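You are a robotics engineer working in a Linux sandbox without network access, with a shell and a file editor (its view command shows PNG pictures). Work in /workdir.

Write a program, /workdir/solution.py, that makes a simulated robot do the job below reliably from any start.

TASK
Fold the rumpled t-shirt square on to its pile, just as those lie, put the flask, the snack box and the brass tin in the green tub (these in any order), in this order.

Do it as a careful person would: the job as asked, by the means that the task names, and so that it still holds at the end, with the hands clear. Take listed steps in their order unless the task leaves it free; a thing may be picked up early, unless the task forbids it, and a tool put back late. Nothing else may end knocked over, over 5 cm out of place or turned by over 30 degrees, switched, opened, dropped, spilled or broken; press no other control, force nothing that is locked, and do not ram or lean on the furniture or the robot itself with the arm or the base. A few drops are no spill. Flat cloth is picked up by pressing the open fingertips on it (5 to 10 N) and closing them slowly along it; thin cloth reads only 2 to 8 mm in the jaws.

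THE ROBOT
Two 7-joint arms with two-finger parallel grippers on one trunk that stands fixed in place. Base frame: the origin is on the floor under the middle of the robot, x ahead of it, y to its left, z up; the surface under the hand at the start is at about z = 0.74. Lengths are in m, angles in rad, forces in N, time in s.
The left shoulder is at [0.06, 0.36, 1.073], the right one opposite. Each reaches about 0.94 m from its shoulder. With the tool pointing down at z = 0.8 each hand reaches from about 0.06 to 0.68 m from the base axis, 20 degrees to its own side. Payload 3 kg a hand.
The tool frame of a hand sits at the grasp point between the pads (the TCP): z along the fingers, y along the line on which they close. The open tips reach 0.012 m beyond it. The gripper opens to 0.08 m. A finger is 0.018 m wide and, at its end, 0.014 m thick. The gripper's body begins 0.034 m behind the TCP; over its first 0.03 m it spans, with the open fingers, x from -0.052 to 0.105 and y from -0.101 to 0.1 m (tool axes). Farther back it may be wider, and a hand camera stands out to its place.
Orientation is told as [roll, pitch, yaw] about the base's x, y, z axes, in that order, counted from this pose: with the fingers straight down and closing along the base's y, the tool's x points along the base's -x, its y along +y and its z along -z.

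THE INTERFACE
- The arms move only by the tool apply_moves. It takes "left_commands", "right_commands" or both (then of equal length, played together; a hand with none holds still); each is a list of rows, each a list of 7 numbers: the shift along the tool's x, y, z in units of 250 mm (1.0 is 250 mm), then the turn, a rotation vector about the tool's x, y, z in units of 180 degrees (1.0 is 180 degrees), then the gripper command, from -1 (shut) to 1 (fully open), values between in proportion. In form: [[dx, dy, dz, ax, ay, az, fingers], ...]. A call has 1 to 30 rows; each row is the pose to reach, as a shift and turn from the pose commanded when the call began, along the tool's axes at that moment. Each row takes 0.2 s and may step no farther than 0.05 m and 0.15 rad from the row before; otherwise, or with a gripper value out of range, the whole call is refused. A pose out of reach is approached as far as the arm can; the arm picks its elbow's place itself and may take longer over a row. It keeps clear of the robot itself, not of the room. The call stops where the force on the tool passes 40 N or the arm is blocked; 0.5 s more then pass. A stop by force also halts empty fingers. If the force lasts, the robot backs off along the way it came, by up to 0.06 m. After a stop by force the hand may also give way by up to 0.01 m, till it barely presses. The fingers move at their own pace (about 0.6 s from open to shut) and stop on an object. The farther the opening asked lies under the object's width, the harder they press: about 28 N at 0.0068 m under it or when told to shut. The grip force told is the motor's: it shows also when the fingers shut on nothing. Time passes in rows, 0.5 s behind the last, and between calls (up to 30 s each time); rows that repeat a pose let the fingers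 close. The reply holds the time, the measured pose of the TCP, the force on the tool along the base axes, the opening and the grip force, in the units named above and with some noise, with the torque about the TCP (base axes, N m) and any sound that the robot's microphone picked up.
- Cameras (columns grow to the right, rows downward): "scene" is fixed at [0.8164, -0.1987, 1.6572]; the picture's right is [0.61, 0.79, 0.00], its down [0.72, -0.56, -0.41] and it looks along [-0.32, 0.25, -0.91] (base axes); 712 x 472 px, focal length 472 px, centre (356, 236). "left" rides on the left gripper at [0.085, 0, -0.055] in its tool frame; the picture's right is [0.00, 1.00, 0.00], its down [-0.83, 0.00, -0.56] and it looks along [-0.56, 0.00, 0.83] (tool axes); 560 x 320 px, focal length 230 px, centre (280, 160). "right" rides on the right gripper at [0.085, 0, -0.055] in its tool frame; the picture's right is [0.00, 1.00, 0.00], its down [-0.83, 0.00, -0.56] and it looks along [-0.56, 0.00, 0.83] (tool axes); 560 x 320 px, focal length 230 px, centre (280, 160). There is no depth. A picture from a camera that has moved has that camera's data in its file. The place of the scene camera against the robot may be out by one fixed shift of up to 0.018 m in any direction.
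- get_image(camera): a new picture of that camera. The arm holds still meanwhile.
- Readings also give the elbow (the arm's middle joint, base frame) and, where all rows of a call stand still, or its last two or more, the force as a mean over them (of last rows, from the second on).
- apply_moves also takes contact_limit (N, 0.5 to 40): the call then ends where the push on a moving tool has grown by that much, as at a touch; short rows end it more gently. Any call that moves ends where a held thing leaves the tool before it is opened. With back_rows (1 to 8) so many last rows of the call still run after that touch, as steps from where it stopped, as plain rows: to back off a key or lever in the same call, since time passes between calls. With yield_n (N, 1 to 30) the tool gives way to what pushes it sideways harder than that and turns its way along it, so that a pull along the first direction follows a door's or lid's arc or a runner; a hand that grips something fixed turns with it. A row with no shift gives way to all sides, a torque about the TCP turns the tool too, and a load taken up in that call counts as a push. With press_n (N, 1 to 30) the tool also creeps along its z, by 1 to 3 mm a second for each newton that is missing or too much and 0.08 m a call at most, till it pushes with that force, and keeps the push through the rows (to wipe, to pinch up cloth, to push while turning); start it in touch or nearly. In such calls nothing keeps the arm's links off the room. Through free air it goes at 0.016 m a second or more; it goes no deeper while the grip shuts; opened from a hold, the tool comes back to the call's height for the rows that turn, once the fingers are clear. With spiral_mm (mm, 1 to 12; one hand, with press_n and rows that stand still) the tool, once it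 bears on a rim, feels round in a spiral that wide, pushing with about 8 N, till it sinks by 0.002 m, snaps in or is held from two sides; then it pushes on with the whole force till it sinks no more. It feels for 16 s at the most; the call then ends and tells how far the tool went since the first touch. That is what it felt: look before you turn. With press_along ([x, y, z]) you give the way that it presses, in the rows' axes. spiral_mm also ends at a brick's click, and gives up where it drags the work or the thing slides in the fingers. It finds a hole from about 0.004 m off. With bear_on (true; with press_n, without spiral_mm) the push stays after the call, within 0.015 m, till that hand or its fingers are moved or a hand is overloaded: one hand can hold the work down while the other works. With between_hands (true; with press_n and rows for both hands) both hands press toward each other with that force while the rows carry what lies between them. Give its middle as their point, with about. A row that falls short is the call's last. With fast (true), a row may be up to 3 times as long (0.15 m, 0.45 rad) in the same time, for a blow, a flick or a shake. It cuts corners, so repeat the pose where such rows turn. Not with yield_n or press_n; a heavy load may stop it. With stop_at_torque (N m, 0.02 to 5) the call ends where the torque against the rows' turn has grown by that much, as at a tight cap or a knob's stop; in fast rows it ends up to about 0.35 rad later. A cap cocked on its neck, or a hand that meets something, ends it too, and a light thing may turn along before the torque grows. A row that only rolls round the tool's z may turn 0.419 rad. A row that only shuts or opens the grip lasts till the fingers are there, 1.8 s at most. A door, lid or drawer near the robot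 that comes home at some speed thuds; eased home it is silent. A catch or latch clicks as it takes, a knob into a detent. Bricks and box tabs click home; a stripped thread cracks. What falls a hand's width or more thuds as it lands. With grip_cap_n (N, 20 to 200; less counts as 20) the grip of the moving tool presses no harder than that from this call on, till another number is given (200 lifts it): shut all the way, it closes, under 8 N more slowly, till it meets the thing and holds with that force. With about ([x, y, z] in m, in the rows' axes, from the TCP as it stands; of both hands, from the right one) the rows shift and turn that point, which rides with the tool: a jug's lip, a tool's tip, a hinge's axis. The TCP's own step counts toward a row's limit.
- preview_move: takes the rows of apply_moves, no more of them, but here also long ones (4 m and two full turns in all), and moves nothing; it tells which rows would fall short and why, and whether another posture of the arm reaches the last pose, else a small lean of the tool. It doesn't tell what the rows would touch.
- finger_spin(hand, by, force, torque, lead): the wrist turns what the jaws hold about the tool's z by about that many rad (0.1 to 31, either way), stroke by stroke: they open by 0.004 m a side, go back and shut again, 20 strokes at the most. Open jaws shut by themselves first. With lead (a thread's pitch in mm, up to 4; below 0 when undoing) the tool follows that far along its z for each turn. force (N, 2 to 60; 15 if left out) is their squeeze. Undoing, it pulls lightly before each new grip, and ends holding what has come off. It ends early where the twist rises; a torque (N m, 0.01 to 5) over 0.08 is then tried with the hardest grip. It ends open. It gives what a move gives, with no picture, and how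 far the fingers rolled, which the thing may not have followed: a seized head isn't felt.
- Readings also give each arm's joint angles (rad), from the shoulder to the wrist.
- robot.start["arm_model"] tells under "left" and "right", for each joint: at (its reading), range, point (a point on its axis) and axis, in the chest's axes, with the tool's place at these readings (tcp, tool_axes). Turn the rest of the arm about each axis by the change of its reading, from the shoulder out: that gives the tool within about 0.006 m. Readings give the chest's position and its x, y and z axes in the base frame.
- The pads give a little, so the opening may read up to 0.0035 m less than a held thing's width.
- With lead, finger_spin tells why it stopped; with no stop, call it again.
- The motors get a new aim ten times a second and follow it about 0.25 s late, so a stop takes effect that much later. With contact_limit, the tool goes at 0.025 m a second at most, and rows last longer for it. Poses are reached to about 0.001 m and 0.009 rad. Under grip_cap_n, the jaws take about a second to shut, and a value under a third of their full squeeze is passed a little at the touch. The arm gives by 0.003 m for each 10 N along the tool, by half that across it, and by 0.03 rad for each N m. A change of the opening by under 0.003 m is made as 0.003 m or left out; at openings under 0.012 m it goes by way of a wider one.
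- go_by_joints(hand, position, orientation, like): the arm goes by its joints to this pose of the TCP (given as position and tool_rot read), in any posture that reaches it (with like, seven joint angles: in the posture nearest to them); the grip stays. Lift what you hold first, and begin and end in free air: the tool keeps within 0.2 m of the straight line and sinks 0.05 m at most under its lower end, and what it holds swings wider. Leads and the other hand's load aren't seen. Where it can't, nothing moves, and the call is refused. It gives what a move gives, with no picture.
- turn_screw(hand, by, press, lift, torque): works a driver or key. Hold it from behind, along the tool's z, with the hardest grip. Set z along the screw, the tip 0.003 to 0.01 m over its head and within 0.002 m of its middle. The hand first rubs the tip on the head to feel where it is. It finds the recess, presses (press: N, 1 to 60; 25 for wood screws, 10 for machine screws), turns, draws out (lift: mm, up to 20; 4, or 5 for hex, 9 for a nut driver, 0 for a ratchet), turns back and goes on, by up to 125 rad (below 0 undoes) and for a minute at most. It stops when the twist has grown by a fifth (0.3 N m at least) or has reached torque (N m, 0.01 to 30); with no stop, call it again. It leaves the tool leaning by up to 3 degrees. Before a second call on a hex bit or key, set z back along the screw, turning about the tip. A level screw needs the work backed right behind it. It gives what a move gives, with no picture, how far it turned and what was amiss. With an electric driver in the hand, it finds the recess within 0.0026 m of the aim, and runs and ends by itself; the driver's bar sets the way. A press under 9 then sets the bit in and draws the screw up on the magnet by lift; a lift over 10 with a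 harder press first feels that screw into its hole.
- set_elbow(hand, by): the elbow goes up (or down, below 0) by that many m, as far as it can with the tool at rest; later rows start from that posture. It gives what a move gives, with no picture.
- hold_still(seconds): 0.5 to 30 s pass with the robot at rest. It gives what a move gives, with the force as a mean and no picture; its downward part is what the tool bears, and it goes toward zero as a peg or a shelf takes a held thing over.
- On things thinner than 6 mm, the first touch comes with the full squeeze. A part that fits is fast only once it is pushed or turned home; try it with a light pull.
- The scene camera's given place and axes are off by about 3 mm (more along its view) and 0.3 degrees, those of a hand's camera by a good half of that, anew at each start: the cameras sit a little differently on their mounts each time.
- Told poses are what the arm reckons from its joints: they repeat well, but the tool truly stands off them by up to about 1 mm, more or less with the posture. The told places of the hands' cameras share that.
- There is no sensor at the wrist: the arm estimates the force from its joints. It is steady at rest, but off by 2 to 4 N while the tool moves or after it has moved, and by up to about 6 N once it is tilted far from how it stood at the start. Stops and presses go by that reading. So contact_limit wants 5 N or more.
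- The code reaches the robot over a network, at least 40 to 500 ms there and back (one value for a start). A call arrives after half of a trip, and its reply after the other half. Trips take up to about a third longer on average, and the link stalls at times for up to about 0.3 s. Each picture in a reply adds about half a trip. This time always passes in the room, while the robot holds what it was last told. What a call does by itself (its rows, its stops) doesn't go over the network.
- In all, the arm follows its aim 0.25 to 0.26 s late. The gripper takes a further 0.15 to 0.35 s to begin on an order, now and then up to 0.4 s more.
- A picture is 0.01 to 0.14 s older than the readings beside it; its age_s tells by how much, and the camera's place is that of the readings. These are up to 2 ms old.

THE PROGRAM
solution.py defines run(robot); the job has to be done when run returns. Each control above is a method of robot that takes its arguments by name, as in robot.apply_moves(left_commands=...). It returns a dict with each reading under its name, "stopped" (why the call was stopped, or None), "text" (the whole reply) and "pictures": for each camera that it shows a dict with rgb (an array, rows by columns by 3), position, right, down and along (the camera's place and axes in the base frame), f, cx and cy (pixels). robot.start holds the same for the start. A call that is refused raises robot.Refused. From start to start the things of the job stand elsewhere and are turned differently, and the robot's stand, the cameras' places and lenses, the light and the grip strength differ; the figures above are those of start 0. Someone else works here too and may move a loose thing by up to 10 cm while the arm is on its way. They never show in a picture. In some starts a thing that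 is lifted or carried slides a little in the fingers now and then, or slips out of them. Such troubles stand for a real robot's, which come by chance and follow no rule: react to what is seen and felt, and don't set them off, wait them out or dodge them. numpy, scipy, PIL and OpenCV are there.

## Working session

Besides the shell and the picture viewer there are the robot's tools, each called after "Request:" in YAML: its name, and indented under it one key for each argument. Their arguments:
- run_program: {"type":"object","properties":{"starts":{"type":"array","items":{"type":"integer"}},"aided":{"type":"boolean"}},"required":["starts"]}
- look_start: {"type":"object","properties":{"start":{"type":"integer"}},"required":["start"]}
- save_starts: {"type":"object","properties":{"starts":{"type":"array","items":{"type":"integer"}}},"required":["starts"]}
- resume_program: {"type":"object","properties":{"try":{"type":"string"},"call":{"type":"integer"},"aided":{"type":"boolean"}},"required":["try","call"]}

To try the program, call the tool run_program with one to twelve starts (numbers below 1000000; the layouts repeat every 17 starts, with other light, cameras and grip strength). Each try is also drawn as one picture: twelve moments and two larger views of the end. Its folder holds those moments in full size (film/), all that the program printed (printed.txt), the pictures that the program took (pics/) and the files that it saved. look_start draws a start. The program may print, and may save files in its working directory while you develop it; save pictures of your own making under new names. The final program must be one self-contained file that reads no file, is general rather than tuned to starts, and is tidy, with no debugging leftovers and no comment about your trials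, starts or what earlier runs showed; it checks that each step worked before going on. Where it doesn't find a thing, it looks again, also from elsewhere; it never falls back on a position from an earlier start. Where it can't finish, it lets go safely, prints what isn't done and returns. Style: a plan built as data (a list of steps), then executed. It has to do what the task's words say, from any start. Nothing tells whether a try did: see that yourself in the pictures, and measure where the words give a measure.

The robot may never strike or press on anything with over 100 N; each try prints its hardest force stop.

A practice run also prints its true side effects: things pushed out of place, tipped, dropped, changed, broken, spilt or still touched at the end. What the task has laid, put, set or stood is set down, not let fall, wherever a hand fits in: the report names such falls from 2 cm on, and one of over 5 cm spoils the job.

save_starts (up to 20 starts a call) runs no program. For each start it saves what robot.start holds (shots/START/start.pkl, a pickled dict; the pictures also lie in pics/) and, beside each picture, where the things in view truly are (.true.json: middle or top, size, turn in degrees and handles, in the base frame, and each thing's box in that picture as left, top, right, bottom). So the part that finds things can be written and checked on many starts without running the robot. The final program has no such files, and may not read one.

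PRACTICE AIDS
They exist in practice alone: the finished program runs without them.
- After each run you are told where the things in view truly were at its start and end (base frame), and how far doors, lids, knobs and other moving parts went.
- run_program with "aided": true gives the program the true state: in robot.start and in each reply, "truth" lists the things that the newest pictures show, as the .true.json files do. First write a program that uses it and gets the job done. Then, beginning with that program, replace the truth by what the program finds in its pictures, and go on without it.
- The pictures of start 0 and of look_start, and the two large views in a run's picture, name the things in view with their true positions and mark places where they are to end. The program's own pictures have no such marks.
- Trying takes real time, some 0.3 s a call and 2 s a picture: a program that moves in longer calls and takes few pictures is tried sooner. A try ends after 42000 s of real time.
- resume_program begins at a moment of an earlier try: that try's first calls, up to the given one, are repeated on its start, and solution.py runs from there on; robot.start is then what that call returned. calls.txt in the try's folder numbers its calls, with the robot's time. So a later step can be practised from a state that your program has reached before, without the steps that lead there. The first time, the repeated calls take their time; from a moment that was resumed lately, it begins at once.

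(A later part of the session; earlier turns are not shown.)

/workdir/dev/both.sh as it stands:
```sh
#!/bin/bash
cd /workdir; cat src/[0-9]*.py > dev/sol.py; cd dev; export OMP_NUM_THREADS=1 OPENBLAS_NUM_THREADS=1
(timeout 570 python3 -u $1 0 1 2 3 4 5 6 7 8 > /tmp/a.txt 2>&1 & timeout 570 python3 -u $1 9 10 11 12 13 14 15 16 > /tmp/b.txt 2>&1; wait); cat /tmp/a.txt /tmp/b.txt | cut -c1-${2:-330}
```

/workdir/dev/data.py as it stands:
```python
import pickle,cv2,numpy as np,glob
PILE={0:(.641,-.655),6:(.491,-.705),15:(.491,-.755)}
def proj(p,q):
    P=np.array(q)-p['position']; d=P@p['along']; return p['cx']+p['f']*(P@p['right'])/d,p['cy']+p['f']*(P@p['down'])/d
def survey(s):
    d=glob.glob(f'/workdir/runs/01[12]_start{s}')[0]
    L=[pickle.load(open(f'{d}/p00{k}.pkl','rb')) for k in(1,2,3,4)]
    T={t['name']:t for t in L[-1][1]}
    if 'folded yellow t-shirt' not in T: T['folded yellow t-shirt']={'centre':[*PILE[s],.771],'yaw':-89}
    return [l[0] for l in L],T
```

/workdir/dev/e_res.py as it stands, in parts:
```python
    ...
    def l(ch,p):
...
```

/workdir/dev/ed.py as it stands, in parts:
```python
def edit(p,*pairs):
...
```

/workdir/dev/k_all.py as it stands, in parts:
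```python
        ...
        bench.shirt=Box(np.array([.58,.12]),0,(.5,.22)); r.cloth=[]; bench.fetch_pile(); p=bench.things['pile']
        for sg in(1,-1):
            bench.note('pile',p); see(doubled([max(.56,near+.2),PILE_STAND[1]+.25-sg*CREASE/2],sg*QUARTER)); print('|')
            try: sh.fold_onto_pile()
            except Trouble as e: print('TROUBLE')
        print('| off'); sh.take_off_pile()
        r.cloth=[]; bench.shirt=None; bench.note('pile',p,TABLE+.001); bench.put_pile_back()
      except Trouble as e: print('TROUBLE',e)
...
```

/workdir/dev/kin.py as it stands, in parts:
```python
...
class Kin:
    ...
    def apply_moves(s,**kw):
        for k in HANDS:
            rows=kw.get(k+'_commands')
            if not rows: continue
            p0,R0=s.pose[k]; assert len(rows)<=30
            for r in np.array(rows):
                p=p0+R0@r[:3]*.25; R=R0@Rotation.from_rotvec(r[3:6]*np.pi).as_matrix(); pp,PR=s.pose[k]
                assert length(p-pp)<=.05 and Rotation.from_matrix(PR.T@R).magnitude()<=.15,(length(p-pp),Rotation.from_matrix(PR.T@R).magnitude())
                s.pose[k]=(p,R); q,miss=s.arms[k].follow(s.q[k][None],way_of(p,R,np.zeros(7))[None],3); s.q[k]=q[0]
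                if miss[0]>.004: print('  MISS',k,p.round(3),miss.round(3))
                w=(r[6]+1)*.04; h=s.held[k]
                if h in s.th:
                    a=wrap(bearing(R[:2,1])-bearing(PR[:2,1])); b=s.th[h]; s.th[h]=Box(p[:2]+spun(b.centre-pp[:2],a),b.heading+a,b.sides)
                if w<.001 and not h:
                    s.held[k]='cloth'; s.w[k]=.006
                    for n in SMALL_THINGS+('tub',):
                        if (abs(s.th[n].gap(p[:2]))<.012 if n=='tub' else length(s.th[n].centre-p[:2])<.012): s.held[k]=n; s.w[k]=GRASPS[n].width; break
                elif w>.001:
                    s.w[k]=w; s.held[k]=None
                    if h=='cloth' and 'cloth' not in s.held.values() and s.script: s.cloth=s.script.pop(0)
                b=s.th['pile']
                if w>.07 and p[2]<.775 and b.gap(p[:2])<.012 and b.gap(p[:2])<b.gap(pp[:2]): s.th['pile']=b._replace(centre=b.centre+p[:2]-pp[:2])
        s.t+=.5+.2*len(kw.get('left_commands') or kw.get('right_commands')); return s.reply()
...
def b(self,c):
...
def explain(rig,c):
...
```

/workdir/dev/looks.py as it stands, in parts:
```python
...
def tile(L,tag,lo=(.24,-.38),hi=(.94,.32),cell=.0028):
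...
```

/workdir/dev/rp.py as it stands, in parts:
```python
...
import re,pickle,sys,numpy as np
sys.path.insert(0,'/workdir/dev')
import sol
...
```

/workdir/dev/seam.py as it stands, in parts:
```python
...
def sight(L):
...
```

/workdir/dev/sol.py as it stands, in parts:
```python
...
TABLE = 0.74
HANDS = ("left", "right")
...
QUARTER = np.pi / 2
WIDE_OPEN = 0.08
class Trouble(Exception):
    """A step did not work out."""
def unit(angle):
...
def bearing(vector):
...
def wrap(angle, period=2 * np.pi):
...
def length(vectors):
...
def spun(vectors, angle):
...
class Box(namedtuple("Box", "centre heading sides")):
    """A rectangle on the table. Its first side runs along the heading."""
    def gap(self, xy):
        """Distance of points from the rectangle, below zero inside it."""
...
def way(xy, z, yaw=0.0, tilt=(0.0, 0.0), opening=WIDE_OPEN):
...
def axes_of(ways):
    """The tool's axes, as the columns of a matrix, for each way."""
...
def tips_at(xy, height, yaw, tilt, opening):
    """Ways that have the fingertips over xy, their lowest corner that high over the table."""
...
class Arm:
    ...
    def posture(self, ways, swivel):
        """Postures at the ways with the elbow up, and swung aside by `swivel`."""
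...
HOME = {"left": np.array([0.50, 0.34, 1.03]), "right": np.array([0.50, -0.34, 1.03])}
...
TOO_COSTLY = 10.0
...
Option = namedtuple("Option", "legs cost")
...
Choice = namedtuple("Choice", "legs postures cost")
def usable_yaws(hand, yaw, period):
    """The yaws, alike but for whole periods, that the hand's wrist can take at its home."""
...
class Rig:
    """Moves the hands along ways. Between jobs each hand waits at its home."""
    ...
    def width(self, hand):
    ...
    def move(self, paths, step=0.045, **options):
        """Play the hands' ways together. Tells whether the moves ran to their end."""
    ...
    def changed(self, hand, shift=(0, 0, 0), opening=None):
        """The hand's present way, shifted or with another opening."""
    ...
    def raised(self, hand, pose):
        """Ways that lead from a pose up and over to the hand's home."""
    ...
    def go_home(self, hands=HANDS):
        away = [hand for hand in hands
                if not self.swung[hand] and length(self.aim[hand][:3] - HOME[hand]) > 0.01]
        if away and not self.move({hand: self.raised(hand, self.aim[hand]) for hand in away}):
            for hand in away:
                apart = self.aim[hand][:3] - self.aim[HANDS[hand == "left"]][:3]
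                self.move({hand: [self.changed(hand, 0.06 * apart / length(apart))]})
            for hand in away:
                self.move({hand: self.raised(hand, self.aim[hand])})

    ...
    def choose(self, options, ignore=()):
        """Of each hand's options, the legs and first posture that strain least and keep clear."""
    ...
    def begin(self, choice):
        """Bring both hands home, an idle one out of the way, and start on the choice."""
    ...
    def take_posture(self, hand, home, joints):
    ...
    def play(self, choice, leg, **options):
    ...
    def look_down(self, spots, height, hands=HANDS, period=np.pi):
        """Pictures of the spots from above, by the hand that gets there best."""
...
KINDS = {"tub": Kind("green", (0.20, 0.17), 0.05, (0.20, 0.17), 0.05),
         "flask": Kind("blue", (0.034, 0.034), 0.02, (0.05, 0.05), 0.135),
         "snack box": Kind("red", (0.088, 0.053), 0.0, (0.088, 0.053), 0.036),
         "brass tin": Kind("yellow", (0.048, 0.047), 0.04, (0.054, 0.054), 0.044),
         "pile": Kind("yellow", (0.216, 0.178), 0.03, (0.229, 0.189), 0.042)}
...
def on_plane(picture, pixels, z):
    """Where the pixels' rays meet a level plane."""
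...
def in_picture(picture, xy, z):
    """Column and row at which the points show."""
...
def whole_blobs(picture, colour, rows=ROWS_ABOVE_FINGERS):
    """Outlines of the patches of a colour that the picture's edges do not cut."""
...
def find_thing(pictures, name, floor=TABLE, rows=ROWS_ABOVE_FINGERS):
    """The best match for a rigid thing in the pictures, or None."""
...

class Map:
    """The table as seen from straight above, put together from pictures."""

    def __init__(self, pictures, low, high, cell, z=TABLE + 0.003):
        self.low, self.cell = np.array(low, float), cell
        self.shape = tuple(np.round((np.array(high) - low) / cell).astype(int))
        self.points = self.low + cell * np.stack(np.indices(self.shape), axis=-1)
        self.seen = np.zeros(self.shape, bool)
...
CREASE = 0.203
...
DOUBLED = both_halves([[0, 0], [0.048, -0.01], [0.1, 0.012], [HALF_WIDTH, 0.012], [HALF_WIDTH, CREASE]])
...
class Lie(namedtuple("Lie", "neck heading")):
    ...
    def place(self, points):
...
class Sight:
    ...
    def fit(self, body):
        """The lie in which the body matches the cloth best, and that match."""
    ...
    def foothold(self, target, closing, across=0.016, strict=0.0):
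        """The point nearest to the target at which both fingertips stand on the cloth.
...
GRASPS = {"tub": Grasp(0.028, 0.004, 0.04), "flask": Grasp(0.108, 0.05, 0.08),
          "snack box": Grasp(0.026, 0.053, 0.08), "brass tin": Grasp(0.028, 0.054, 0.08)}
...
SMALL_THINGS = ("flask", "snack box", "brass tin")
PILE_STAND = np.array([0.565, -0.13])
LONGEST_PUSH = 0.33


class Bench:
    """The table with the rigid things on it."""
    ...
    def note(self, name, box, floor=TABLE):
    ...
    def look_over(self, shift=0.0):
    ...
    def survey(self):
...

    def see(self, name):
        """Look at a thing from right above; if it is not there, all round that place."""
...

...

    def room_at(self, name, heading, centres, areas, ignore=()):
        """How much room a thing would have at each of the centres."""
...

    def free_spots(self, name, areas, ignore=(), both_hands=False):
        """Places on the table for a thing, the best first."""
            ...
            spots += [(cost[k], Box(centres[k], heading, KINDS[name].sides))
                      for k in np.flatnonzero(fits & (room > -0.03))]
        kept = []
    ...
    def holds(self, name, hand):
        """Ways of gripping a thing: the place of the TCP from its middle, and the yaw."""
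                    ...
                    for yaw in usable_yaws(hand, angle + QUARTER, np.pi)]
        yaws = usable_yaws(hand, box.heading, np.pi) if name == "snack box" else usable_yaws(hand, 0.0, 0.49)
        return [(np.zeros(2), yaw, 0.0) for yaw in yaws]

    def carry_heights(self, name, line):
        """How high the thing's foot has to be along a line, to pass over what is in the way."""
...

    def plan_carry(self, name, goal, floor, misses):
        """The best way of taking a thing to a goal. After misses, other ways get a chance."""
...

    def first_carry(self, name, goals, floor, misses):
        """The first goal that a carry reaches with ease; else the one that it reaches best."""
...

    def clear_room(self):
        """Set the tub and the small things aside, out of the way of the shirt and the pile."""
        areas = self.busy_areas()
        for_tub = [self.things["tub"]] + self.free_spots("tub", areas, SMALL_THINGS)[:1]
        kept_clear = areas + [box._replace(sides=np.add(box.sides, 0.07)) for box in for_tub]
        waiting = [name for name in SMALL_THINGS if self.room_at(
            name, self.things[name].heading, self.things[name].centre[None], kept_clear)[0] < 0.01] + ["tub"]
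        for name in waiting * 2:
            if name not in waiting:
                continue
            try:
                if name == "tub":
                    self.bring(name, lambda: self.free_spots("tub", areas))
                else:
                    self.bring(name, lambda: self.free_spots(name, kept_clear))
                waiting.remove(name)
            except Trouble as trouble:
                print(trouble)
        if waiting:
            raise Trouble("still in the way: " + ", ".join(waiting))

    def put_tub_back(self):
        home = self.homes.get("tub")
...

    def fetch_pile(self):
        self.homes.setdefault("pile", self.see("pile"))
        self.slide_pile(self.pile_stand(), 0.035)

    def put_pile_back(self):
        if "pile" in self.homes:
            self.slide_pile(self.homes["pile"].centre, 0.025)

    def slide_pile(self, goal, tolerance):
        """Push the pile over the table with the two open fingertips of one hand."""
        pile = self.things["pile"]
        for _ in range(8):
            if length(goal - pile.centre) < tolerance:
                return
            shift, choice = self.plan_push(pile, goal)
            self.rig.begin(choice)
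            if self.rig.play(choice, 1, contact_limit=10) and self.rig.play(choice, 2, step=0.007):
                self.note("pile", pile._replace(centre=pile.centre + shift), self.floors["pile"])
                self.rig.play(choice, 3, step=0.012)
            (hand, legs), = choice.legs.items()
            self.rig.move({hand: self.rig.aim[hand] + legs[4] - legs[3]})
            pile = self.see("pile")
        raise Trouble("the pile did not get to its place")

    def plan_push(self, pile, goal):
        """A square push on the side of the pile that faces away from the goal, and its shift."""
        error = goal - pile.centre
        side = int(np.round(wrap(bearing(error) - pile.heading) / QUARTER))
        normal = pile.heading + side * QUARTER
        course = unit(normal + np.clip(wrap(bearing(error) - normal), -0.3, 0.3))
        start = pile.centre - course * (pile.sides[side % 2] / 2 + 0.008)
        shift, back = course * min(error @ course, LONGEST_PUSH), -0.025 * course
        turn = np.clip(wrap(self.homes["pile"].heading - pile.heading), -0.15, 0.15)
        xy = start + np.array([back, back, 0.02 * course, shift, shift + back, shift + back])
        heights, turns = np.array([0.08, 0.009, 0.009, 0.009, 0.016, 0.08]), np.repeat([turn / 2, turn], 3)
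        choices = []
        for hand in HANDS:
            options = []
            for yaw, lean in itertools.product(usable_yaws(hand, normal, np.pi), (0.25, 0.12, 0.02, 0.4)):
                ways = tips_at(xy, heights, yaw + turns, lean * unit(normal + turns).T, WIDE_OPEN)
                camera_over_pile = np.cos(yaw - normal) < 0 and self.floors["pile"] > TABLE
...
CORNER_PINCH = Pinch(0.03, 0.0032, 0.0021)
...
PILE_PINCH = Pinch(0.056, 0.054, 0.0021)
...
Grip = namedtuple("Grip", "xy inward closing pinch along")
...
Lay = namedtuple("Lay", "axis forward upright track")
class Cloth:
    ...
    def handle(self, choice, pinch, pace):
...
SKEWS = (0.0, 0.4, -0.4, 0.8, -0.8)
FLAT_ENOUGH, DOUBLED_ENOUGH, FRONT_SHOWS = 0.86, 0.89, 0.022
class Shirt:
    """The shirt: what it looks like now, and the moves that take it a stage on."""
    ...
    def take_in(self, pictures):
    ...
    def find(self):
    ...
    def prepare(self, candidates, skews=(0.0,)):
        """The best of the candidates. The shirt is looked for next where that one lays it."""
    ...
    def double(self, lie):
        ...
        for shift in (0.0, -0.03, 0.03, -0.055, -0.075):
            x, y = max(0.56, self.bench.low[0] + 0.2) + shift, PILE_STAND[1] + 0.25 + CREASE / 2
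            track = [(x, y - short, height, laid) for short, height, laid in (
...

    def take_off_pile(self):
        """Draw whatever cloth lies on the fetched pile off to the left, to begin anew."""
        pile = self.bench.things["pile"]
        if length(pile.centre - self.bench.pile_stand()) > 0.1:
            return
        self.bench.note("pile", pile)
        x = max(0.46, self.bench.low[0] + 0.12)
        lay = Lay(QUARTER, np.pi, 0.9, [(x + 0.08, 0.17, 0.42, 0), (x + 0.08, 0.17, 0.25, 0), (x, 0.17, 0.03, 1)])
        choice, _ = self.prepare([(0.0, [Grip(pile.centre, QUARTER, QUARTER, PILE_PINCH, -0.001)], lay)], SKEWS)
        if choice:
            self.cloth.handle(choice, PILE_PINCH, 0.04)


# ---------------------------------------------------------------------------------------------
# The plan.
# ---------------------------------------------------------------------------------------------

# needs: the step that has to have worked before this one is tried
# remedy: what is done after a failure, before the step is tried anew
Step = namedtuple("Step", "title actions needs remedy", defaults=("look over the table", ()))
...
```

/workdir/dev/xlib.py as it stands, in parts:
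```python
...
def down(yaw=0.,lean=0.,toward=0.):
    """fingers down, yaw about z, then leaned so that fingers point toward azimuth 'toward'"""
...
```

View /workdir/view/a.png

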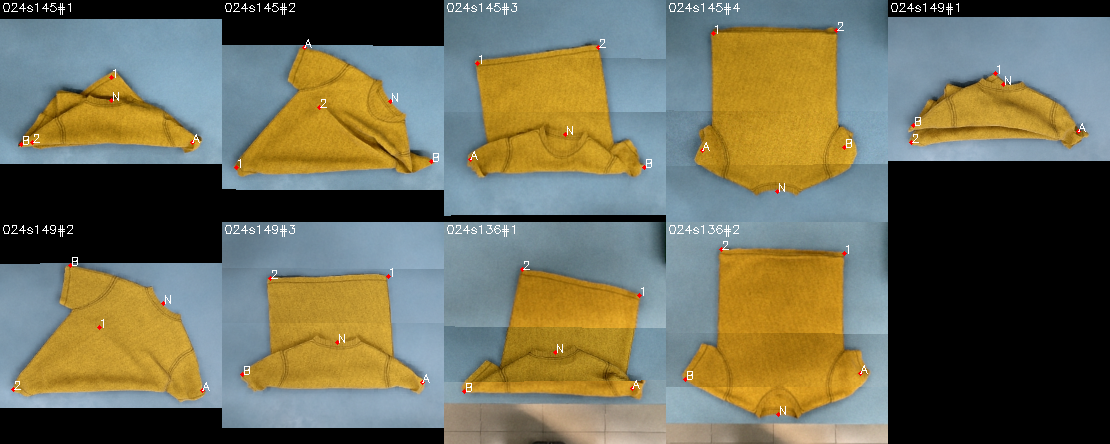

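```bash
cd /workdir; cp -r src /workdir/dev/old/src_024; cat dev/ed.py; cat > /tmp/e1.py <<'EOF'
import sys; sys.path.insert(0,'/workdir/dev')
from ed import edit
edit('1_arms.py',
('''            for hand in away:
                self.move({hand: self.raised(hand, self.aim[hand])})
''','''            for hand in away:
                if not self.move({hand: self.raised(hand, self.aim[hand])}):
                    home = way(HOME[hand], HOME[hand][2])
                    self.take_posture(hand, home, self.arms[hand].posture(home[None], 0)[0])
'''))
edit('2_sight.py',
('''class Map:''','''def find_fallen_flask(pictures):
    """The shoulder of a flask that lies on its side, headed toward its cap, or None."""
    z, matches = TABLE + 0.03, []
    headings = np.arange(120) * np.pi / 60
    strips = np.stack(np.meshgrid(np.linspace(-0.11, -0.04, 8), [-0.033, -0.018, 0.018, 0.033]), axis=-1)
    for picture in pictures:
        warmth = np.log((picture["rgb"][..., 0] + 1.0) / (picture["rgb"][..., 2] + 1.0))
        for outline in whole_blobs(picture, "blue"):
            cap, sides, _ = cv2.minAreaRect(on_plane(picture, outline, z).astype(np.float32))
            slant = length(cap - np.array(picture["position"][:2])) / (picture["position"][2] - z)
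            if min(sides) < 0.036 and 0.026 < max(sides) < 0.045 and slant < 0.7:
                u, v = in_picture(picture, cap + np.array([spun(strips, h) for h in headings]), z)
                shades = ndimage.map_coordinates(warmth, [v, u], order=1, mode="nearest").mean(axis=2)
                body = np.abs(shades[:, [1, 2]] - shades[:, [0, 3]]).min(axis=1)
                heading = headings[body.argmax()]
                if body.max() > 0.1:
                    matches.append((slant, len(matches), Box(cap - 0.02 * unit(heading), heading, (0.05, 0.05))))
    return min(matches)[2] if matches else None


class Map:'''))
edit('4_things.py',
('''PILE_STAND = np.array([0.565, -0.13])
LONGEST_PUSH = 0.33
''','''# a flask on its side is gripped as high as one that stood on this floor
FALLEN = TABLE + 0.028 - GRASPS["flask"].height
PILE_STAND = Box(np.array([0.52, -0.145]), -0.3, KINDS["pile"].sides)
PUSH_STEP = 0.023
SHARPEST_BEND = 4.0


def steered(start, goal, side):
    """Centres and headings on a bend, a straight and a bend that take a pushed box toward a goal.

    The box moves square to one of its sides: `side` quarter turns from its heading.
    """
    error = goal.centre - start.centre
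    bend = SHARPEST_BEND * np.linspace(0, length(error), 3 + int(length(error) / PUSH_STEP))
    turn = np.clip(wrap(goal.heading - start.heading), -bend[-1], bend[-1])
    headings = start.heading + np.clip(np.linspace(-1, 1, 201)[:, None], np.maximum(-bend, turn - bend[::-1]),
                                       np.minimum(bend, turn + bend[::-1]))
    steps = unit((headings[:, 1:] + headings[:, :-1]) / 2 + side * QUARTER)
    tracks = np.cumsum(np.moveaxis(steps, 0, -1), axis=1)
    k = np.argmax(tracks[:, -1] @ error / length(tracks[:, -1]))
    scale = tracks[k, -1] @ error / length(tracks[k, -1]) ** 2
    return start.centre + scale * np.vstack([[0, 0], tracks[k]]), headings[k]
'''),
(('''    def see(self, name):''','''    def room_at('''),'''    def spot(self, name, pictures):
        """Take note of where the pictures show a thing. Tells whether they do."""
        fallen = find_fallen_flask(pictures) if name == "flask" else None
        floor, heading = max(self.floors[name], TABLE), self.things[name].heading
        box = find_thing(pictures, name, floor)
        if fallen:
            self.note(name, fallen, FALLEN)
        elif box:
            self.note(name, box._replace(heading=heading + wrap(box.heading - heading, np.pi)), floor)
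        return bool(fallen or box)

    def see(self, name):
        """Look at a thing from right above; if it is not there, all round that place."""
        height = max(self.floors[name] - TABLE, 0) + KINDS[name].height + (0.28 if name in SMALL_THINGS else 0.36)
        for _ in range(3):
            last = self.things[name].centre
            if not (self.spot(name, self.rig.look_down([last], height, period=QUARTER))
                    or self.spot(name, self.rig.look_down(last + np.outer([-0.14, 0, 0.14], [1, 0]), 0.5))
                    or self.spot(name, self.look_over())):
                raise Trouble(f"the {name} is not to be seen")
            if length(self.things[name].centre - last) < 0.03:
                break
        return self.things[name]

    def busy_areas(self):
        """Where the shirt is worked on, and where the pile and the pushing hand pass."""
        far, pile = max(0.88, self.low[0] + 0.53), self.things["pile"]
        centres, headings = steered(pile, self.pile_stand(), 1)
        return [Box(np.array([(self.low[0] + far) / 2, 0.02]), 0.0, (far - self.low[0], 0.64)),
                Box(pile.centre - [0, 0.08], pile.heading, (0.28, 0.3)),
                *(Box(centre, heading, (0.28, 0.24)) for centre, heading in zip(centres[::3], headings[::3]))]

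    def pile_stand(self):
        """Where both hands reach the pile, turned so that one is not right behind the other."""
        return PILE_STAND._replace(centre=np.maximum(PILE_STAND.centre, [self.low[0] + 0.1, -np.inf]))

    def room_at('''),
("np.flatnonzero(fits & (room > -0.03))","np.flatnonzero(fits & (room > -0.02))"),
('''        yaws = usable_yaws(hand, box.heading, np.pi) if name == "snack box" else usable_yaws(hand, 0.0, 0.49)
''','''        is_round = name != "snack box" and self.floors[name] != FALLEN
        yaws = usable_yaws(hand, 0.0, 0.49) if is_round else usable_yaws(hand, box.heading, np.pi)
'''),
(('''    def plan_carry(''','''    def first_carry('''),'''    def carrying(self, name, line, floor, hold, lean, turn):
        """The legs of a carry along a line: over, down, across, down again and away.

        A flask that has fallen over is tipped upright on the way.
        """
        grasp, (offset, yaw, _) = GRASPS[name], hold
        tipping = (self.floors[name] == FALLEN) * QUARTER * np.cos(yaw - self.things[name].heading)
        above = grasp.height + 0.025 * lean * (name == "tub")
        path = np.array([way(xy + spun(offset, part * turn), z + above, yaw + part * turn,
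                             (part * tipping - lean) * unit(yaw + part * turn), 0.0)
                         for (*xy, z), part in zip(line, np.linspace(0, 1, len(line)))])
        hover = np.array([KINDS[name].height - grasp.height + 0.095, 0.04, 0.02, 0])[:, None]
        take, put = np.tile(path[0], (4, 1)), np.tile(path[-1], (4, 1))
        take[:, 2], put[:, 2] = self.floors[name] + above, floor + above
        take[:, :3] -= hover * axes_of(path[0])[:, 2]
        put[:, :3] -= hover * axes_of(path[-1])[:, 2]
        take[:, 6], put[:3, 6] = grasp.opening, grasp.width + 0.014
        return [take[:1], take[1:], np.vstack([path, put[3] + [0, 0, 0.025, 0, 0, 0, 0]]), put[3:], put[2::-1]]

    def plan_carry(self, name, goal, floor, misses):
        """The best way of taking a thing to a goal. After misses, other ways get a chance."""
        box, in_tub = self.things[name], floor != TABLE
        low_in_tub = in_tub and name != "flask"
        period = 2 * np.pi if name == "tub" else np.pi if low_in_tub else QUARTER
        leans = (0, 0.25, 0.5) if name == "tub" else (0, 0.15, -0.15) if low_in_tub else (0, 0.25, -0.2, 0.5, 0.75)
        line = np.linspace(box.centre, goal.centre, 3 + int(length(goal.centre - box.centre) / 0.04))
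        line = np.c_[line, self.carry_heights(name, line)]
        choices = []
        for hand in HANDS:
            shoulder = self.rig.arms[hand].shoulder[:2]
            if max(length(xy - shoulder) for xy in (box.centre, goal.centre)) > 0.97:
                continue
            options = []
            for hold, lean in itertools.product(self.holds(name, hand), leans):
                start = box.heading if name in ("tub", "snack box") else hold[1]
                turns = wrap(goal.heading - start, period) + period * np.arange(-2, 3)
                options += [Option(self.carrying(name, line, floor, hold, lean, turn),
                                   hold[2] + 2.5 * abs(lean) + 0.3 * abs(turn) + min(misses, 3) * self.chance.random())
                            for turn in turns[np.abs(turns) < 2.4]]
            choices.append(self.rig.choose({hand: options}, (name, "tub") if in_tub else (name,)))
        return min(choices, key=lambda choice: choice.cost, default=Choice({}, {}, np.inf))

    def aim_again(self, name, hand, legs):
        """From right over a small thing, look once more and mend the legs. False if it has moved."""
        floor, planned = self.floors[name], self.things[name]
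        box = find_thing([self.rig.picture(hand)], name, floor)
        if box is None:
            return False
        self.note(name, box, floor)
        turn = wrap(box.heading - planned.heading, np.pi) * (name == "snack box")
        if length(box.centre - planned.centre) > 0.015 or abs(turn) > 0.2:
            return False
        for pose in (*legs[0], *legs[1], legs[2][0]):
            pose[:2] += box.centre - planned.centre
            pose[3] += turn
        return self.rig.move({hand: legs[0]})

    def carry(self, name, choice, floor):
        """Take a thing up and set it down. Tells whether it stayed in the hand all the way."""
        rig, grasp = self.rig, GRASPS[name]
        (hand, legs), = choice.legs.items()
        rig.begin(choice)
        if name != "tub" and self.floors[name] != FALLEN and not self.aim_again(name, hand, legs):
            return False
        held = rig.play(choice, 1, contact_limit=10)
        if held:
            rig.move({hand: [rig.changed(hand, opening=0.0)]}, grip_cap_n=20 if name == "snack box" else 200)
            held = 0.6 * grasp.width - 0.0017 < rig.width(hand) < grasp.width + 0.005
        if not held:
            rig.move({hand: [rig.changed(hand, opening=grasp.opening), legs[0][0]]}, grip_cap_n=200)
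            return False
        box, take, set_down = self.things[name], legs[1][-1], legs[3][0][2] - 0.002
        self.homes.setdefault(name, box)
        arrived = rig.play(choice, 2, step=0.03)
        turn = rig.aim[hand][3] - take[3]
        box = Box(rig.aim[hand][:2] + spun(box.centre - take[:2], turn), box.heading + turn, box.sides)
        if not arrived:
            set_down, floor = set_down + TABLE - floor, TABLE
        if rig.width(hand) > grasp.width / 3:
            rig.move({hand: [rig.changed(hand, (0, 0, set_down - rig.aim[hand][2]))]}, contact_limit=6)
        else:
            arrived = False
        rig.move({hand: [rig.changed(hand, opening=legs[4][0][6])]})
        rig.move({hand: [rig.changed(hand, legs[4][-1][:3] - legs[3][0][:3])]}, grip_cap_n=200)
        self.note(name, box, floor)
        return arrived

    def bring(self, name, goals_of, floor=TABLE, tolerance=0.03):
        """Bring a thing to the first of its goals that can be reached, and see that it is there.

        Where no single carry does that with ease, it is first set down where both hands reach it.
        """
        self.see(name)
        relays = 0
        for misses in range(8):
            goal, choice = self.first_carry(name, goals_of(), floor, misses)
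            if choice.cost > TOO_COSTLY * 0.7 and relays < 2:
                relays += 1
                _, relay = self.first_carry(name, self.free_spots(name, [], both_hands=True), TABLE, misses)
                if relay.cost < min(choice.cost, TOO_COSTLY):
                    self.carry(name, relay, TABLE)
                    self.see(name)
                    continue
            if choice.cost > TOO_COSTLY:
                raise Trouble(f"no safe way to carry the {name}")
            arrived = self.carry(name, choice, floor)
            if length(self.see(name).centre - goal.centre) < tolerance and arrived and self.floors[name] != FALLEN:
                return
        raise Trouble(f"the {name} did not get to its place")

    def first_carry('''),
(('''    def clear_room(''','''    def put_tub_back('''),'''    def clear_room(self):
        """Set the tub and the small things aside, out of the way of the shirt and the pile."""
        def room(name, areas):
            return self.room_at(name, self.things[name].heading, self.things[name].centre[None], areas)[0]

        busy = self.busy_areas()
        for_tub = [self.things["tub"]] + self.free_spots("tub", busy, SMALL_THINGS)[:1]
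        kept_clear = busy + [box._replace(sides=np.add(box.sides, 0.07)) for box in for_tub]
        waiting, troubles = [name for name in SMALL_THINGS if room(name, kept_clear) < 0.01] + ["tub"], {}
        for name in waiting * 2:
            if name in waiting:
                try:
                    self.bring(name, partial(self.free_spots, name, busy if name == "tub" else kept_clear))
                    waiting.remove(name)
                except Trouble as trouble:
                    troubles[name] = trouble
        for name in waiting:
            if room(name, busy) < 0:
                raise troubles[name]

    def put_tub_back('''),
)
s=open('/workdir/src/4_things.py').read()
s=s[:s.index('    def fetch_pile(self):')]+'''    def fetch_pile(self):
        self.homes.setdefault("pile", self.see("pile"))
        self.slide_pile(self.pile_stand(), 0.035)

    def put_pile_back(self):
        if "pile" in self.homes:
            self.slide_pile(self.homes["pile"], 0.025)

    def slide_pile(self, goal, tolerance):
        """Push the pile over the table with the two open fingertips of one hand."""
        rig, pile = self.rig, self.things["pile"]
        for _ in range(10):
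            if length(goal.centre - pile.centre) < tolerance and abs(wrap(goal.heading - pile.heading)) < 0.2:
                return
            end, choice = self.plan_push(pile, goal)
            rig.begin(choice)
            if rig.play(choice, 1, contact_limit=10) and rig.play(choice, 2, step=0.007):
                rig.play(choice, 3, step=0.014)
            (hand, legs), = choice.legs.items()
            self.note("pile", end._replace(centre=end.centre + (rig.aim[hand] - legs[3][-1])[:2]), self.floors["pile"])
            rig.move({hand: rig.aim[hand] + legs[4] - legs[3][-1]})
            pile = self.see("pile")
        raise Trouble("the pile did not get to its place")

    def plan_push(self, pile, goal):
        """As long a push toward the goal as a hand makes with ease, and where that leaves the pile."""
        along, across = spun(goal.centre - pile.centre, -pile.heading)
        side = int(np.sign(across)) if 2 * abs(across) > abs(along) else 2 * int(along < 0)
        centres, headings = steered(pile, goal, side)
        pushes = []
        for count in sorted({min(count, len(centres)) for count in (16, 11, 7)}, reverse=True):
            rows = np.r_[0, 0, 1:count, count - 1, count - 1]
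            normals = headings[rows] + side * QUARTER
            behind = pile.sides[side % 2] / 2 + np.r_[0.035, 0.035, np.full(count - 1, 0.01), 0.035, 0.035]
            xy = centres[rows] - behind[:, None] * unit(normals).T
            heights = np.r_[0.08, np.full(count, 0.005), 0.012, 0.08]
            for hand in HANDS:
                options = []
                for yaw, lean in itertools.product(usable_yaws(hand, normals[0], np.pi), (0.25, 0.12, 0.02)):
                    ways = tips_at(xy, heights, yaw + normals - normals[0], lean * unit(normals).T, WIDE_OPEN)
                    camera_over_shirt = np.cos(yaw - normals[0]) < 0 and self.floors["pile"] > TABLE
                    options.append(Option([ways[:1], ways[1:2], ways[2:3], ways[3:-2], ways[-2:]],
                                          8 * (0.25 - lean) + 4 * camera_over_shirt))
                end = Box(centres[count - 1], headings[count - 1], pile.sides)
                pushes.append((end, self.rig.choose({hand: options}, ("pile",))))
            if min(choice.cost for _, choice in pushes) < 2.5:
                break
        return min(pushes, key=lambda push: push[1].cost)
'''
open('/workdir/src/4_things.py','w').write(s)
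edit('5_cloth.py',
("PILE_STAND[1] + 0.25 + CREASE / 2","PILE_STAND.centre[1] + 0.165 + CREASE"))
s=open('/workdir/src/5_cloth.py').read()
s=s[:s.index('    def take_off_pile(self):')]+'''    def take_off_pile(self):
        """Draw the shirt off the fetched pile to the left, to begin anew."""
        pile = self.bench.things["pile"]
        if length(pile.centre - PILE_STAND.centre) > 0.12:
            return
        self.bench.note("pile", pile)
        self.take_in(self.bench.look_over())
        spots, pinch = [pile.centre], PILE_PINCH
        if self.sight.area > 0.008:
            if pile.gap(self.sight.points).min() > 0.04 or self.sight.fit(DOUBLED)[1] > FLAT_ENOUGH:
                return
            tips = sorted((tip for tip, _ in self.sight.tips()), key=pile.gap, reverse=True)
            spots, pinch = [self.sight.foothold(tip, QUARTER) for tip in tips[:3]], CORNER_PINCH
        x = max(0.46, self.bench.low[0] + 0.12)
        lay = Lay(QUARTER, np.pi, 0.9, [(x + 0.08, 0.17, 0.42, 0), (x + 0.08, 0.17, 0.25, 0), (x, 0.17, 0.03, 1)])
        choice, _ = self.prepare([(0.0, [Grip(xy, QUARTER, QUARTER, pinch, -0.001)], lay) for xy in spots], SKEWS)
        if choice:
            self.cloth.handle(choice, pinch, 0.04)
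'''
open('/workdir/src/5_cloth.py','w').write(s)
EOF
python3 /tmp/e1.py; cat src/[0-9]*.py > dev/sol.py; grep -n "def room_at\|def first_carry\|def put_tub_back" src/4_things.py
```

```text
def edit(p,*pairs):
    p='/workdir/src/'+p if '/' not in p else p
    s=open(p).read()
    for a,b in pairs:
        if isinstance(a,tuple):
            i=s.index(a[0]); j=s.index(a[1],i) if a[1] else len(s); s=s[:i]+b+s[j:]
        else:
            assert a in s,a; s=s.replace(a,b)
    open(p,'w').write(s)
125:    def room_at(    def room_at(self, name, heading, centres, areas, ignore=()):
289:    def first_carry(    def first_carry(self, name, goals, floor, misses):
320:    def put_tub_back(    def put_tub_back(self):
```

```bash
cd /workdir; sed -i 's/^    def room_at(    def/    def/; s/^    def first_carry(    def/    def/; s/^    def put_tub_back(    def/    def/' src/4_things.py; python3 - <<'EOF'
import sys; sys.path.insert(0,'/workdir/dev')
from ed import edit
edit('/workdir/dev/kin.py',("""                if w>.07 and p[2]<.775 and b.gap(p[:2])<.012 and b.gap(p[:2])<b.gap(pp[:2]): s.th['pile']=b._replace(centre=b.centre+p[:2]-pp[:2])""",
"""                tip=(p+.012*R[:,2])[:2]
                if w>.07 and p[2]<.775 and b.gap(tip)<.0095:
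                    hd=b.heading+wrap(bearing(R[:2,1])-b.heading,QUARTER); b=b._replace(heading=hd); n=unit(bearing(R[:2,1])+QUARTER); n*=np.sign(n@(b.centre-tip))
                    s.th['pile']=b._replace(centre=b.centre+n*max(0,.016-b.gap(tip)))"""))
edit('/workdir/dev/k_all.py',("PILE_STAND[1]+.25-sg*CREASE/2],sg*QUARTER)); print('|')","PILE_STAND.centre[1]+.165],sg*QUARTER)); print('|')"),("for sg in(1,-1):","print(p.centre.round(2),round(p.heading,2))\n        for sg in(1,):"),
("print('| off'); sh.take_off_pile()","r.cloth=[]; print('| off'); sh.take_off_pile()"),("bench.put_pile_back()","bench.put_pile_back(); print((bench.things['pile'].centre-bench.homes['pile'].centre).round(3))"))
EOF
dev/both.sh k_all.py 420
```

```text
0 near 0.45 hang 1.5 catch 4.2 [0.49/0.11,0.49/-0.15] hem 4.7 [0.49/0.13,0.49/-0.17] hem 1.6 [0.86/0.13,0.86/-0.17] hem 0.3 | flip [0.72/0.21,0.43/0.21] double 1.2 | flip False [0.43/0.21,0.71/0.20] double 6.6 P 1.0 P 0.0 [ 0.55 -0.15] -0.3 | [0.48/-0.05,0.63/-0.09] pile 2.4 | off [0.57/0.17] take_off_pile 0.1 P 0.2 P 0.2 [-0.001 0. ] t=557 cpu 37
1 near 0.40 hang 0.5 catch 3.3 [0.44/0.11,0.44/-0.16] hem 4.7 [0.44/0.13,0.44/-0.17] hem 2.2 [0.81/0.13,0.81/-0.17] hem 0.2 | flip [0.74/0.21,0.44/0.21] double 1.5 [0.44/0.13,0.44/-0.17] hem 2.7 | flip [0.40/0.21,0.68/0.20] double 1.4 P 1.9 P 0.0 [ 0.52 -0.15] -0.3 | [0.45/-0.05,0.59/-0.09] pile 1.9 | off [0.51/0.17] take_off_pile 0.2 P 0.2 P 0.4 [-0.003 -0.001] t=599 cpu 32
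2 near 0.24 hang 3.3 catch 3.0 [0.41/0.12,0.41/-0.15] hem 5.0 [0.41/0.13,0.41/-0.17] hem 0.6 [0.79/0.13,0.79/-0.17] hem 0.2 | flip [0.71/0.21,0.41/0.21] double 1.0 [0.41/0.13,0.41/-0.17] hem 0.8 | flip [0.39/0.21,0.67/0.20] double 1.4 P 0.0 P 0.0 [ 0.52 -0.14] -0.3 | [0.45/-0.05,0.59/-0.09] pile 1.9 | off [0.46/0.17] take_off_pile 0.2 P 0.2 P 4.0 [-0.002 -0. ] t=593 cpu 32
3 near 0.30 hang 1.0 catch 3.1 [0.41/0.12,0.41/-0.15] hem 5.0 [0.41/0.13,0.41/-0.17] hem 0.6 [0.79/0.13,0.79/-0.17] hem 0.2 | flip [0.71/0.21,0.41/0.21] double 1.0 [0.41/0.13,0.41/-0.17] hem 0.8 | flip [0.41/0.21,0.70/0.20] double 3.3 P 0.0 P 0.0 [ 0.52 -0.15] -0.3 | [0.45/-0.05,0.59/-0.09] pile 1.9 | off [0.46/0.17] take_off_pile 0.2 P 0.2 P 3.2 [-0.001 -0.001] t=581 cpu 35
4 near 0.45 hang 0.9 catch 4.5 [0.49/0.11,0.49/-0.15] hem 4.3 [0.49/0.13,0.49/-0.17] hem 1.6 [0.86/0.13,0.86/-0.17] hem 0.2 | flip False | flip False [0.42/0.21,0.71/0.20] double 5.0 P 0.0 P 0.0 [ 0.57 -0.15] -0.3 | [0.50/-0.05,0.64/-0.10] pile 3.6 | off [0.56/0.17] take_off_pile 0.2 P 0.2 P 0.2 [-0.002 -0.001] t=545 cpu 70
5 near 0.24 hang 2.3 catch 3.0 [0.41/0.12,0.41/-0.15] hem 3.2 [0.41/0.13,0.41/-0.17] hem 0.6 [0.79/0.13,0.79/-0.17] hem 0.2 | flip [0.71/0.21,0.41/0.21] double 1.0 [0.41/0.13,0.41/-0.17] hem 0.7 | flip [0.39/0.21,0.67/0.20] double 1.4 P 0.0 P 0.0 [ 0.52 -0.14] -0.31 | [0.45/-0.05,0.59/-0.09] pile 1.9 | off [0.46/0.17] take_off_pile 0.2 P 0.2 P 4.0 [ 0. -0.] t=583 cpu 34
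6 near 0.25 hang 2.2 catch 3.1 [0.41/0.11,0.41/-0.15] hem 3.5 [0.41/0.13,0.41/-0.17] hem 0.7 [0.79/0.13,0.79/-0.17] hem 0.2 | flip [0.71/0.21,0.41/0.21] double 1.0 [0.41/0.13,0.41/-0.17] hem 0.7 | flip [0.39/0.21,0.67/0.20] double 1.3 P 0.0 P 0.0 [ 0.52 -0.14] -0.3 | [0.45/-0.05,0.59/-0.09] pile 1.9 | off [0.46/0.17] take_off_pile 0.2 P 0.2 P 4.0 [0.001 0.021] t=573 cpu 31
7 near 0.20 hang 3.4 catch 3.3 [0.79/0.11,0.79/-0.15] hem 0.2 [0.79/0.13,0.79/-0.17] hem 0.2 [0.79/0.13,0.79/-0.17] hem 0.2 | flip [0.71/0.21,0.41/0.21] double 1.0 | flip False [0.39/0.21,0.67/0.20] double 1.4 P 0.0 P 0.0 [ 0.52 -0.14] -0.31 | [0.45/-0.05,0.59/-0.09] pile 1.9 | off [0.46/0.17] take_off_pile 0.2 P 0.2 P 4.0 P 1.0 [ 0.002 -0.001] t=566 cpu 31
8 near 0.20 hang 4.4 catch 2.9 [0.79/0.12,0.79/-0.15] hem 0.2 [0.79/0.13,0.79/-0.17] hem 0.2 [0.79/0.13,0.79/-0.17] hem 0.2 | flip [0.71/0.21,0.41/0.21] double 1.0 | flip False [0.39/0.21,0.67/0.20] double 1.4 P 0.0 P 0.0 [ 0.52 -0.14] -0.31 | [0.45/-0.05,0.59/-0.09] pile 1.9 | off [0.46/0.17] take_off_pile 0.2 P 0.2 P 4.0 [ 0.001 -0. ] t=552 cpu 31
9 near 0.24 hang 1.5 catch 3.0 [0.41/0.12,0.41/-0.15] hem 5.0 [0.41/0.13,0.41/-0.17] hem 0.6 [0.79/0.13,0.79/-0.17] hem 0.2 | flip [0.71/0.21,0.41/0.21] double 1.0 [0.41/0.13,0.41/-0.17] hem 0.8 | flip [0.39/0.21,0.67/0.20] double 1.4 P 0.0 P 0.0 [ 0.52 -0.14] -0.3 | [0.45/-0.05,0.59/-0.09] pile 1.9 | off [0.46/0.17] take_off_pile 0.2 P 0.2 P 4.0 P 1.0 [ 0. -0.001] t=607 cpu 34
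10 near 0.30 hang 1.2 catch 3.1 [0.41/0.11,0.41/-0.15] hem 3.5 [0.41/0.13,0.41/-0.17] hem 0.7 [0.79/0.13,0.79/-0.17] hem 0.2 | flip [0.71/0.21,0.41/0.21] double 1.0 [0.41/0.13,0.41/-0.17] hem 0.7 | flip [0.39/0.21,0.67/0.20] double 1.3 P 0.0 P 0.0 [ 0.52 -0.14] -0.31 | [0.45/-0.05,0.59/-0.09] pile 1.9 | off [0.46/0.17] take_off_pile 0.2 P 0.2 P 3.8 [-0. -0.001] t=588 cpu 31
11 near 0.35 hang 1.1 catch 3.0 [0.41/0.11,0.41/-0.15] hem 3.5 [0.41/0.13,0.41/-0.17] hem 0.7 [0.79/0.13,0.79/-0.17] hem 0.2 | flip [0.71/0.21,0.41/0.21] double 1.0 [0.41/0.13,0.41/-0.17] hem 0.7 | flip [0.39/0.21,0.67/0.20] double 1.3 P 0.0 P 0.0 [ 0.52 -0.15] -0.3 | [0.45/-0.05,0.59/-0.09] pile 1.9 | off [0.47/0.17] take_off_pile 0.2 P 0.2 P 2.1 P 0.0 [ 0. -0.] t=610 cpu 30
12 near 0.25 hang 2.3 catch 3.0 [0.41/0.11,0.41/-0.15] hem 3.5 [0.41/0.13,0.41/-0.17] hem 0.8 [0.79/0.13,0.79/-0.17] hem 0.2 | flip [0.71/0.21,0.41/0.21] double 1.0 [0.41/0.13,0.41/-0.17] hem 0.7 | flip [0.39/0.21,0.67/0.20] double 1.3 P 0.0 P 0.0 [ 0.52 -0.14] -0.3 | [0.45/-0.05,0.59/-0.09] pile 1.9 | off [0.46/0.17] take_off_pile 0.2 P 0.2 P 4.0 [0.001 0.021] t=578 cpu 31
13 near 0.24 hang 1.5 catch 3.1 [0.41/0.12,0.41/-0.15] hem 5.0 [0.41/0.13,0.41/-0.17] hem 0.6 [0.79/0.13,0.79/-0.17] hem 0.2 | flip [0.74/0.21,0.44/0.21] double 1.4 [0.41/0.13,0.41/-0.17] hem 0.8 | flip [0.39/0.21,0.67/0.20] double 1.4 P 0.0 P 0.0 [ 0.52 -0.14] -0.31 | [0.45/-0.05,0.59/-0.09] pile 1.9 | off [0.46/0.17] take_off_pile 0.2 P 0.2 P 4.0 [ 0.001 -0. ] t=583 cpu 35
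14 near 0.30 hang 2.3 catch 3.0 MISS left [0.404 0.034 1.106] [0.013] [0.41/0.12,0.41/-0.15] hem 5.0 [0.41/0.13,0.41/-0.17] hem 0.6 [0.79/0.13,0.79/-0.17] hem 0.2 | flip [0.68/0.21,0.38/0.21] double 1.1 [0.41/0.13,0.41/-0.17] hem 0.7 | flip [0.39/0.21,0.67/0.20] double 1.4 P 0.0 P 0.0 [ 0.52 -0.15] -0.3 | [0.45/-0.05,0.59/-0.09] pile 1.9 | off [0.46/0.17] take_off_pile 0.2 P 0.2 P 3.2 [-0.001 -0.001] t=578 cpu 32
15 near 0.25 hang 2.1 catch 3.0 [0.41/0.11,0.41/-0.15] hem 3.5 [0.41/0.13,0.41/-0.17] hem 0.6 [0.79/0.13,0.79/-0.17] hem 0.2 | flip [0.71/0.21,0.41/0.21] double 1.0 [0.41/0.13,0.41/-0.17] hem 0.8 | flip [0.39/0.21,0.67/0.20] double 1.4 P 0.0 P 0.0 [ 0.52 -0.14] -0.3 | [0.45/-0.05,0.59/-0.09] pile 1.9 | off [0.46/0.17] take_off_pile 0.2 P 0.2 P 4.0 P 0.7 [ 0. -0.001] t=603 cpu 36
16 near 0.35 hang 1.2 catch 3.0 [0.41/0.11,0.41/-0.15] hem 3.5 [0.41/0.12,0.41/-0.16] hem 0.7 [0.79/0.13,0.79/-0.17] hem 0.2 | flip [0.71/0.21,0.41/0.21] double 1.0 [0.41/0.13,0.41/-0.17] hem 0.8 | flip [0.39/0.21,0.67/0.20] double 1.4 P 0.0 P 0.0 [ 0.52 -0.15] -0.3 | [0.45/-0.05,0.59/-0.09] pile 1.9 | off [0.47/0.17] take_off_pile 0.2 P 0.2 P 1.2 [-0.001 -0.001] t=565 cpu 32
```

```bash
cd /workdir; sed -i 's/np.full(count, 0.005)/np.full(count, 0.006)/' src/4_things.py; cat src/[0-9]*.py > dev/sol.py; cat > dev/k_push.py <<'EOF'
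from kin import *
import kin,io,contextlib,rp
for n in map(int,sys.argv[1:]):
    r=Kin(n); rig=Rig(r); bench=Bench(rig); sh=Shirt(rig,bench)
    with contextlib.redirect_stdout(io.StringIO()):
        bench.survey(); sh.find(); bench.clear_room(); bench.shirt=None; r.cloth=[]; bench.fetch_pile()
    print(n,{k:b.centre.round(2).tolist() for k,b in bench.things.items()})
    r.th['pile']=r.th['pile']._replace(heading=-.24); bench.note('pile',bench.things['pile']._replace(heading=-.24),TABLE+.001)
    _c=Rig.choose
    def ch(s,o,*a):
        c=_c(s,o,*a)
        if a and a[0]==('pile',):
            (h,l),=o.items(); print('  ',h,l[0].legs[1][0][:2].round(2),l[0].legs[3][-1][:2].round(2),['%.1f/%.2f:%.1f'%(q.legs[1][0][3],length(q.legs[1][0][4:6]),_c(s,{h:[q]},*a).cost) for q in l])
            if h=='right' and l[0].legs[1][0][1]<-.1:
                for q in l[:3]: rp.explain(s,_c(s,{h:[q]},*a),('pile',))
        return c
    Rig.choose=ch; bench.put_pile_back(); Rig.choose=_c
EOF
cd dev; python3 k_push.py 2 2>&1 | cut -c1-220
```

```text
2 {'tub': [0.81, -0.44], 'flask': [0.75, -0.67], 'snack box': [0.31, -0.94], 'brass tin': [0.46, -0.95], 'pile': [0.52, -0.14]}
   left [ 0.55 -0.02] [ 0.51 -0.36] ['-1.8/0.25:47.0', '-1.8/0.12:1178.4', '-1.8/0.02:117.6', '1.3/0.25:138.7', '1.3/0.12:207.3', '1.3/0.02:226.5']
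   right [ 0.55 -0.02] [ 0.51 -0.36] ['-1.8/0.25:197.4', '-1.8/0.12:171.8', '-1.8/0.02:141.6', '1.3/0.25:4.0', '1.3/0.12:5.0', '1.3/0.02:5.8']
   left [ 0.55 -0.02] [ 0.51 -0.25] ['-1.8/0.25:0.2', '-1.8/0.12:1.3', '-1.8/0.02:2.1', '1.3/0.25:12.4', '1.3/0.12:56.9', '1.3/0.02:99.2']
   right [ 0.55 -0.02] [ 0.51 -0.25] ['-1.8/0.25:197.4', '-1.8/0.12:171.8', '-1.8/0.02:141.6', '1.3/0.25:4.0', '1.3/0.12:5.0', '1.3/0.02:5.8']
    slide_pile 0.2 
   left [ 0.51 -0.23] [ 0.49 -0.56] ['-1.6/0.25:1293.8', '-1.6/0.12:418.5', '-1.6/0.02:454.4', '1.5/0.25:1816.1', '1.5/0.12:549.8', '1.5/0.02:588.0']
   right [ 0.51 -0.23] [ 0.49 -0.56] ['-1.6/0.25:69.5', '-1.6/0.12:10.4', '-1.6/0.02:7.5', '1.5/0.25:4.0', '1.5/0.12:5.0', '1.5/0.02:5.8']
  cost 69.5
    right 69.3 at 2/33 [ 0.51 -0.23  0.97 -1.62 -0.01 -0.25  0.08] miss 32 margin j7 0.00 elbow 2.37 jump 0.12 obst 0.0 pinch [ 0.51 -0.23  0.76 -1.62 -0.01 -0.25]
    gap 0.325 [2, 17, 17] [[0.51, -0.23, 0.97, -1.62, -0.01, -0.25, 0.08]]
  cost 10.4
    right 9.1 at 2/33 [ 0.51 -0.23  0.97 -1.62 -0.01 -0.12  0.08] miss 1 margin j7 0.00 elbow 2.42 jump 0.10 obst 0.0 pinch [ 0.51 -0.23  0.76 -1.62 -0.01 -0.12]
    gap 0.341 [2, 17, 17] [[0.51, -0.23, 0.97, -1.62, -0.01, -0.12, 0.08]]
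  cost 7.5
    right 5.5 at 2/33 [ 0.51 -0.23  0.97 -1.62 -0.   -0.02  0.08] miss 0 margin j7 0.09 elbow 2.45 jump 0.10 obst 0.0 pinch [ 0.51 -0.23  0.76 -1.62 -0.   -0.02]
    gap 0.352 [2, 17, 17] [[0.51, -0.23, 0.97, -1.62, -0.0, -0.02, 0.08]]
   left [ 0.51 -0.23] [ 0.5  -0.45] ['-1.6/0.25:225.0', '-1.6/0.12:250.8', '-1.6/0.02:1281.0', '1.5/0.25:361.4', '1.5/0.12:377.0', '1.5/0.02:1505.5']
   right [ 0.51 -0.23] [ 0.5  -0.45] ['-1.6/0.25:69.5', '-1.6/0.12:10.4', '-1.6/0.02:7.5', '1.5/0.25:4.0', '1.5/0.12:5.0', '1.5/0.02:5.8']
  cost 69.5
    right 69.3 at 2/26 [ 0.51 -0.23  0.97 -1.62 -0.01 -0.25  0.08] miss 32 margin j7 0.00 elbow 2.37 jump 0.12 obst 0.0 pinch [ 0.51 -0.23  0.76 -1.62 -0.01 -0.25]
    gap 0.325 [2, 17, 17] [[0.51, -0.23, 0.97, -1.62, -0.01, -0.25, 0.08]]
  cost 10.4
    right 9.1 at 2/26 [ 0.51 -0.23  0.97 -1.62 -0.01 -0.12  0.08] miss 1 margin j7 0.00 elbow 2.42 jump 0.10 obst 0.0 pinch [ 0.51 -0.23  0.76 -1.62 -0.01 -0.12]
    gap 0.341 [2, 17, 17] [[0.51, -0.23, 0.97, -1.62, -0.01, -0.12, 0.08]]
  cost 7.5
    right 5.5 at 2/26 [ 0.51 -0.23  0.97 -1.62 -0.   -0.02  0.08] miss 0 margin j7 0.09 elbow 2.45 jump 0.10 obst 0.0 pinch [ 0.51 -0.23  0.76 -1.62 -0.   -0.02]
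    gap 0.352 [2, 17, 17] [[0.51, -0.23, 0.97, -1.62, -0.0, -0.02, 0.08]]
   left [ 0.51 -0.23] [ 0.51 -0.37] ['-1.6/0.25:142.3', '-1.6/0.12:193.2', '-1.6/0.02:1188.5', '1.5/0.25:270.6', '1.5/0.12:303.3', '1.5/0.02:1254.6']
   right [ 0.51 -0.23] [ 0.51 -0.37] ['-1.6/0.25:69.5', '-1.6/0.12:10.4', '-1.6/0.02:7.5', '1.5/0.25:4.0', '1.5/0.12:5.0', '1.5/0.02:5.8']
  cost 69.5
    right 69.3 at 2/22 [ 0.51 -0.23  0.97 -1.62 -0.01 -0.25  0.08] miss 32 margin j7 0.00 elbow 2.37 jump 0.12 obst 0.0 pinch [ 0.51 -0.23  0.76 -1.62 -0.01 -0.25]
    gap 0.325 [2, 17, 17] [[0.51, -0.23, 0.97, -1.62, -0.01, -0.25, 0.08]]
  cost 10.4
    right 9.1 at 2/22 [ 0.51 -0.23  0.97 -1.62 -0.01 -0.12  0.08] miss 1 margin j7 0.00 elbow 2.42 jump 0.10 obst 0.0 pinch [ 0.51 -0.23  0.76 -1.62 -0.01 -0.12]
    gap 0.341 [2, 17, 17] [[0.51, -0.23, 0.97, -1.62, -0.01, -0.12, 0.08]]
  cost 7.5
    right 5.5 at 2/22 [ 0.51 -0.23  0.97 -1.62 -0.   -0.02  0.08] miss 0 margin j7 0.09 elbow 2.45 jump 0.10 obst 0.0 pinch [ 0.51 -0.23  0.76 -1.62 -0.   -0.02]
    gap 0.352 [2, 17, 17] [[0.51, -0.23, 0.97, -1.62, -0.0, -0.02, 0.08]]
    slide_pile 4.0 
```

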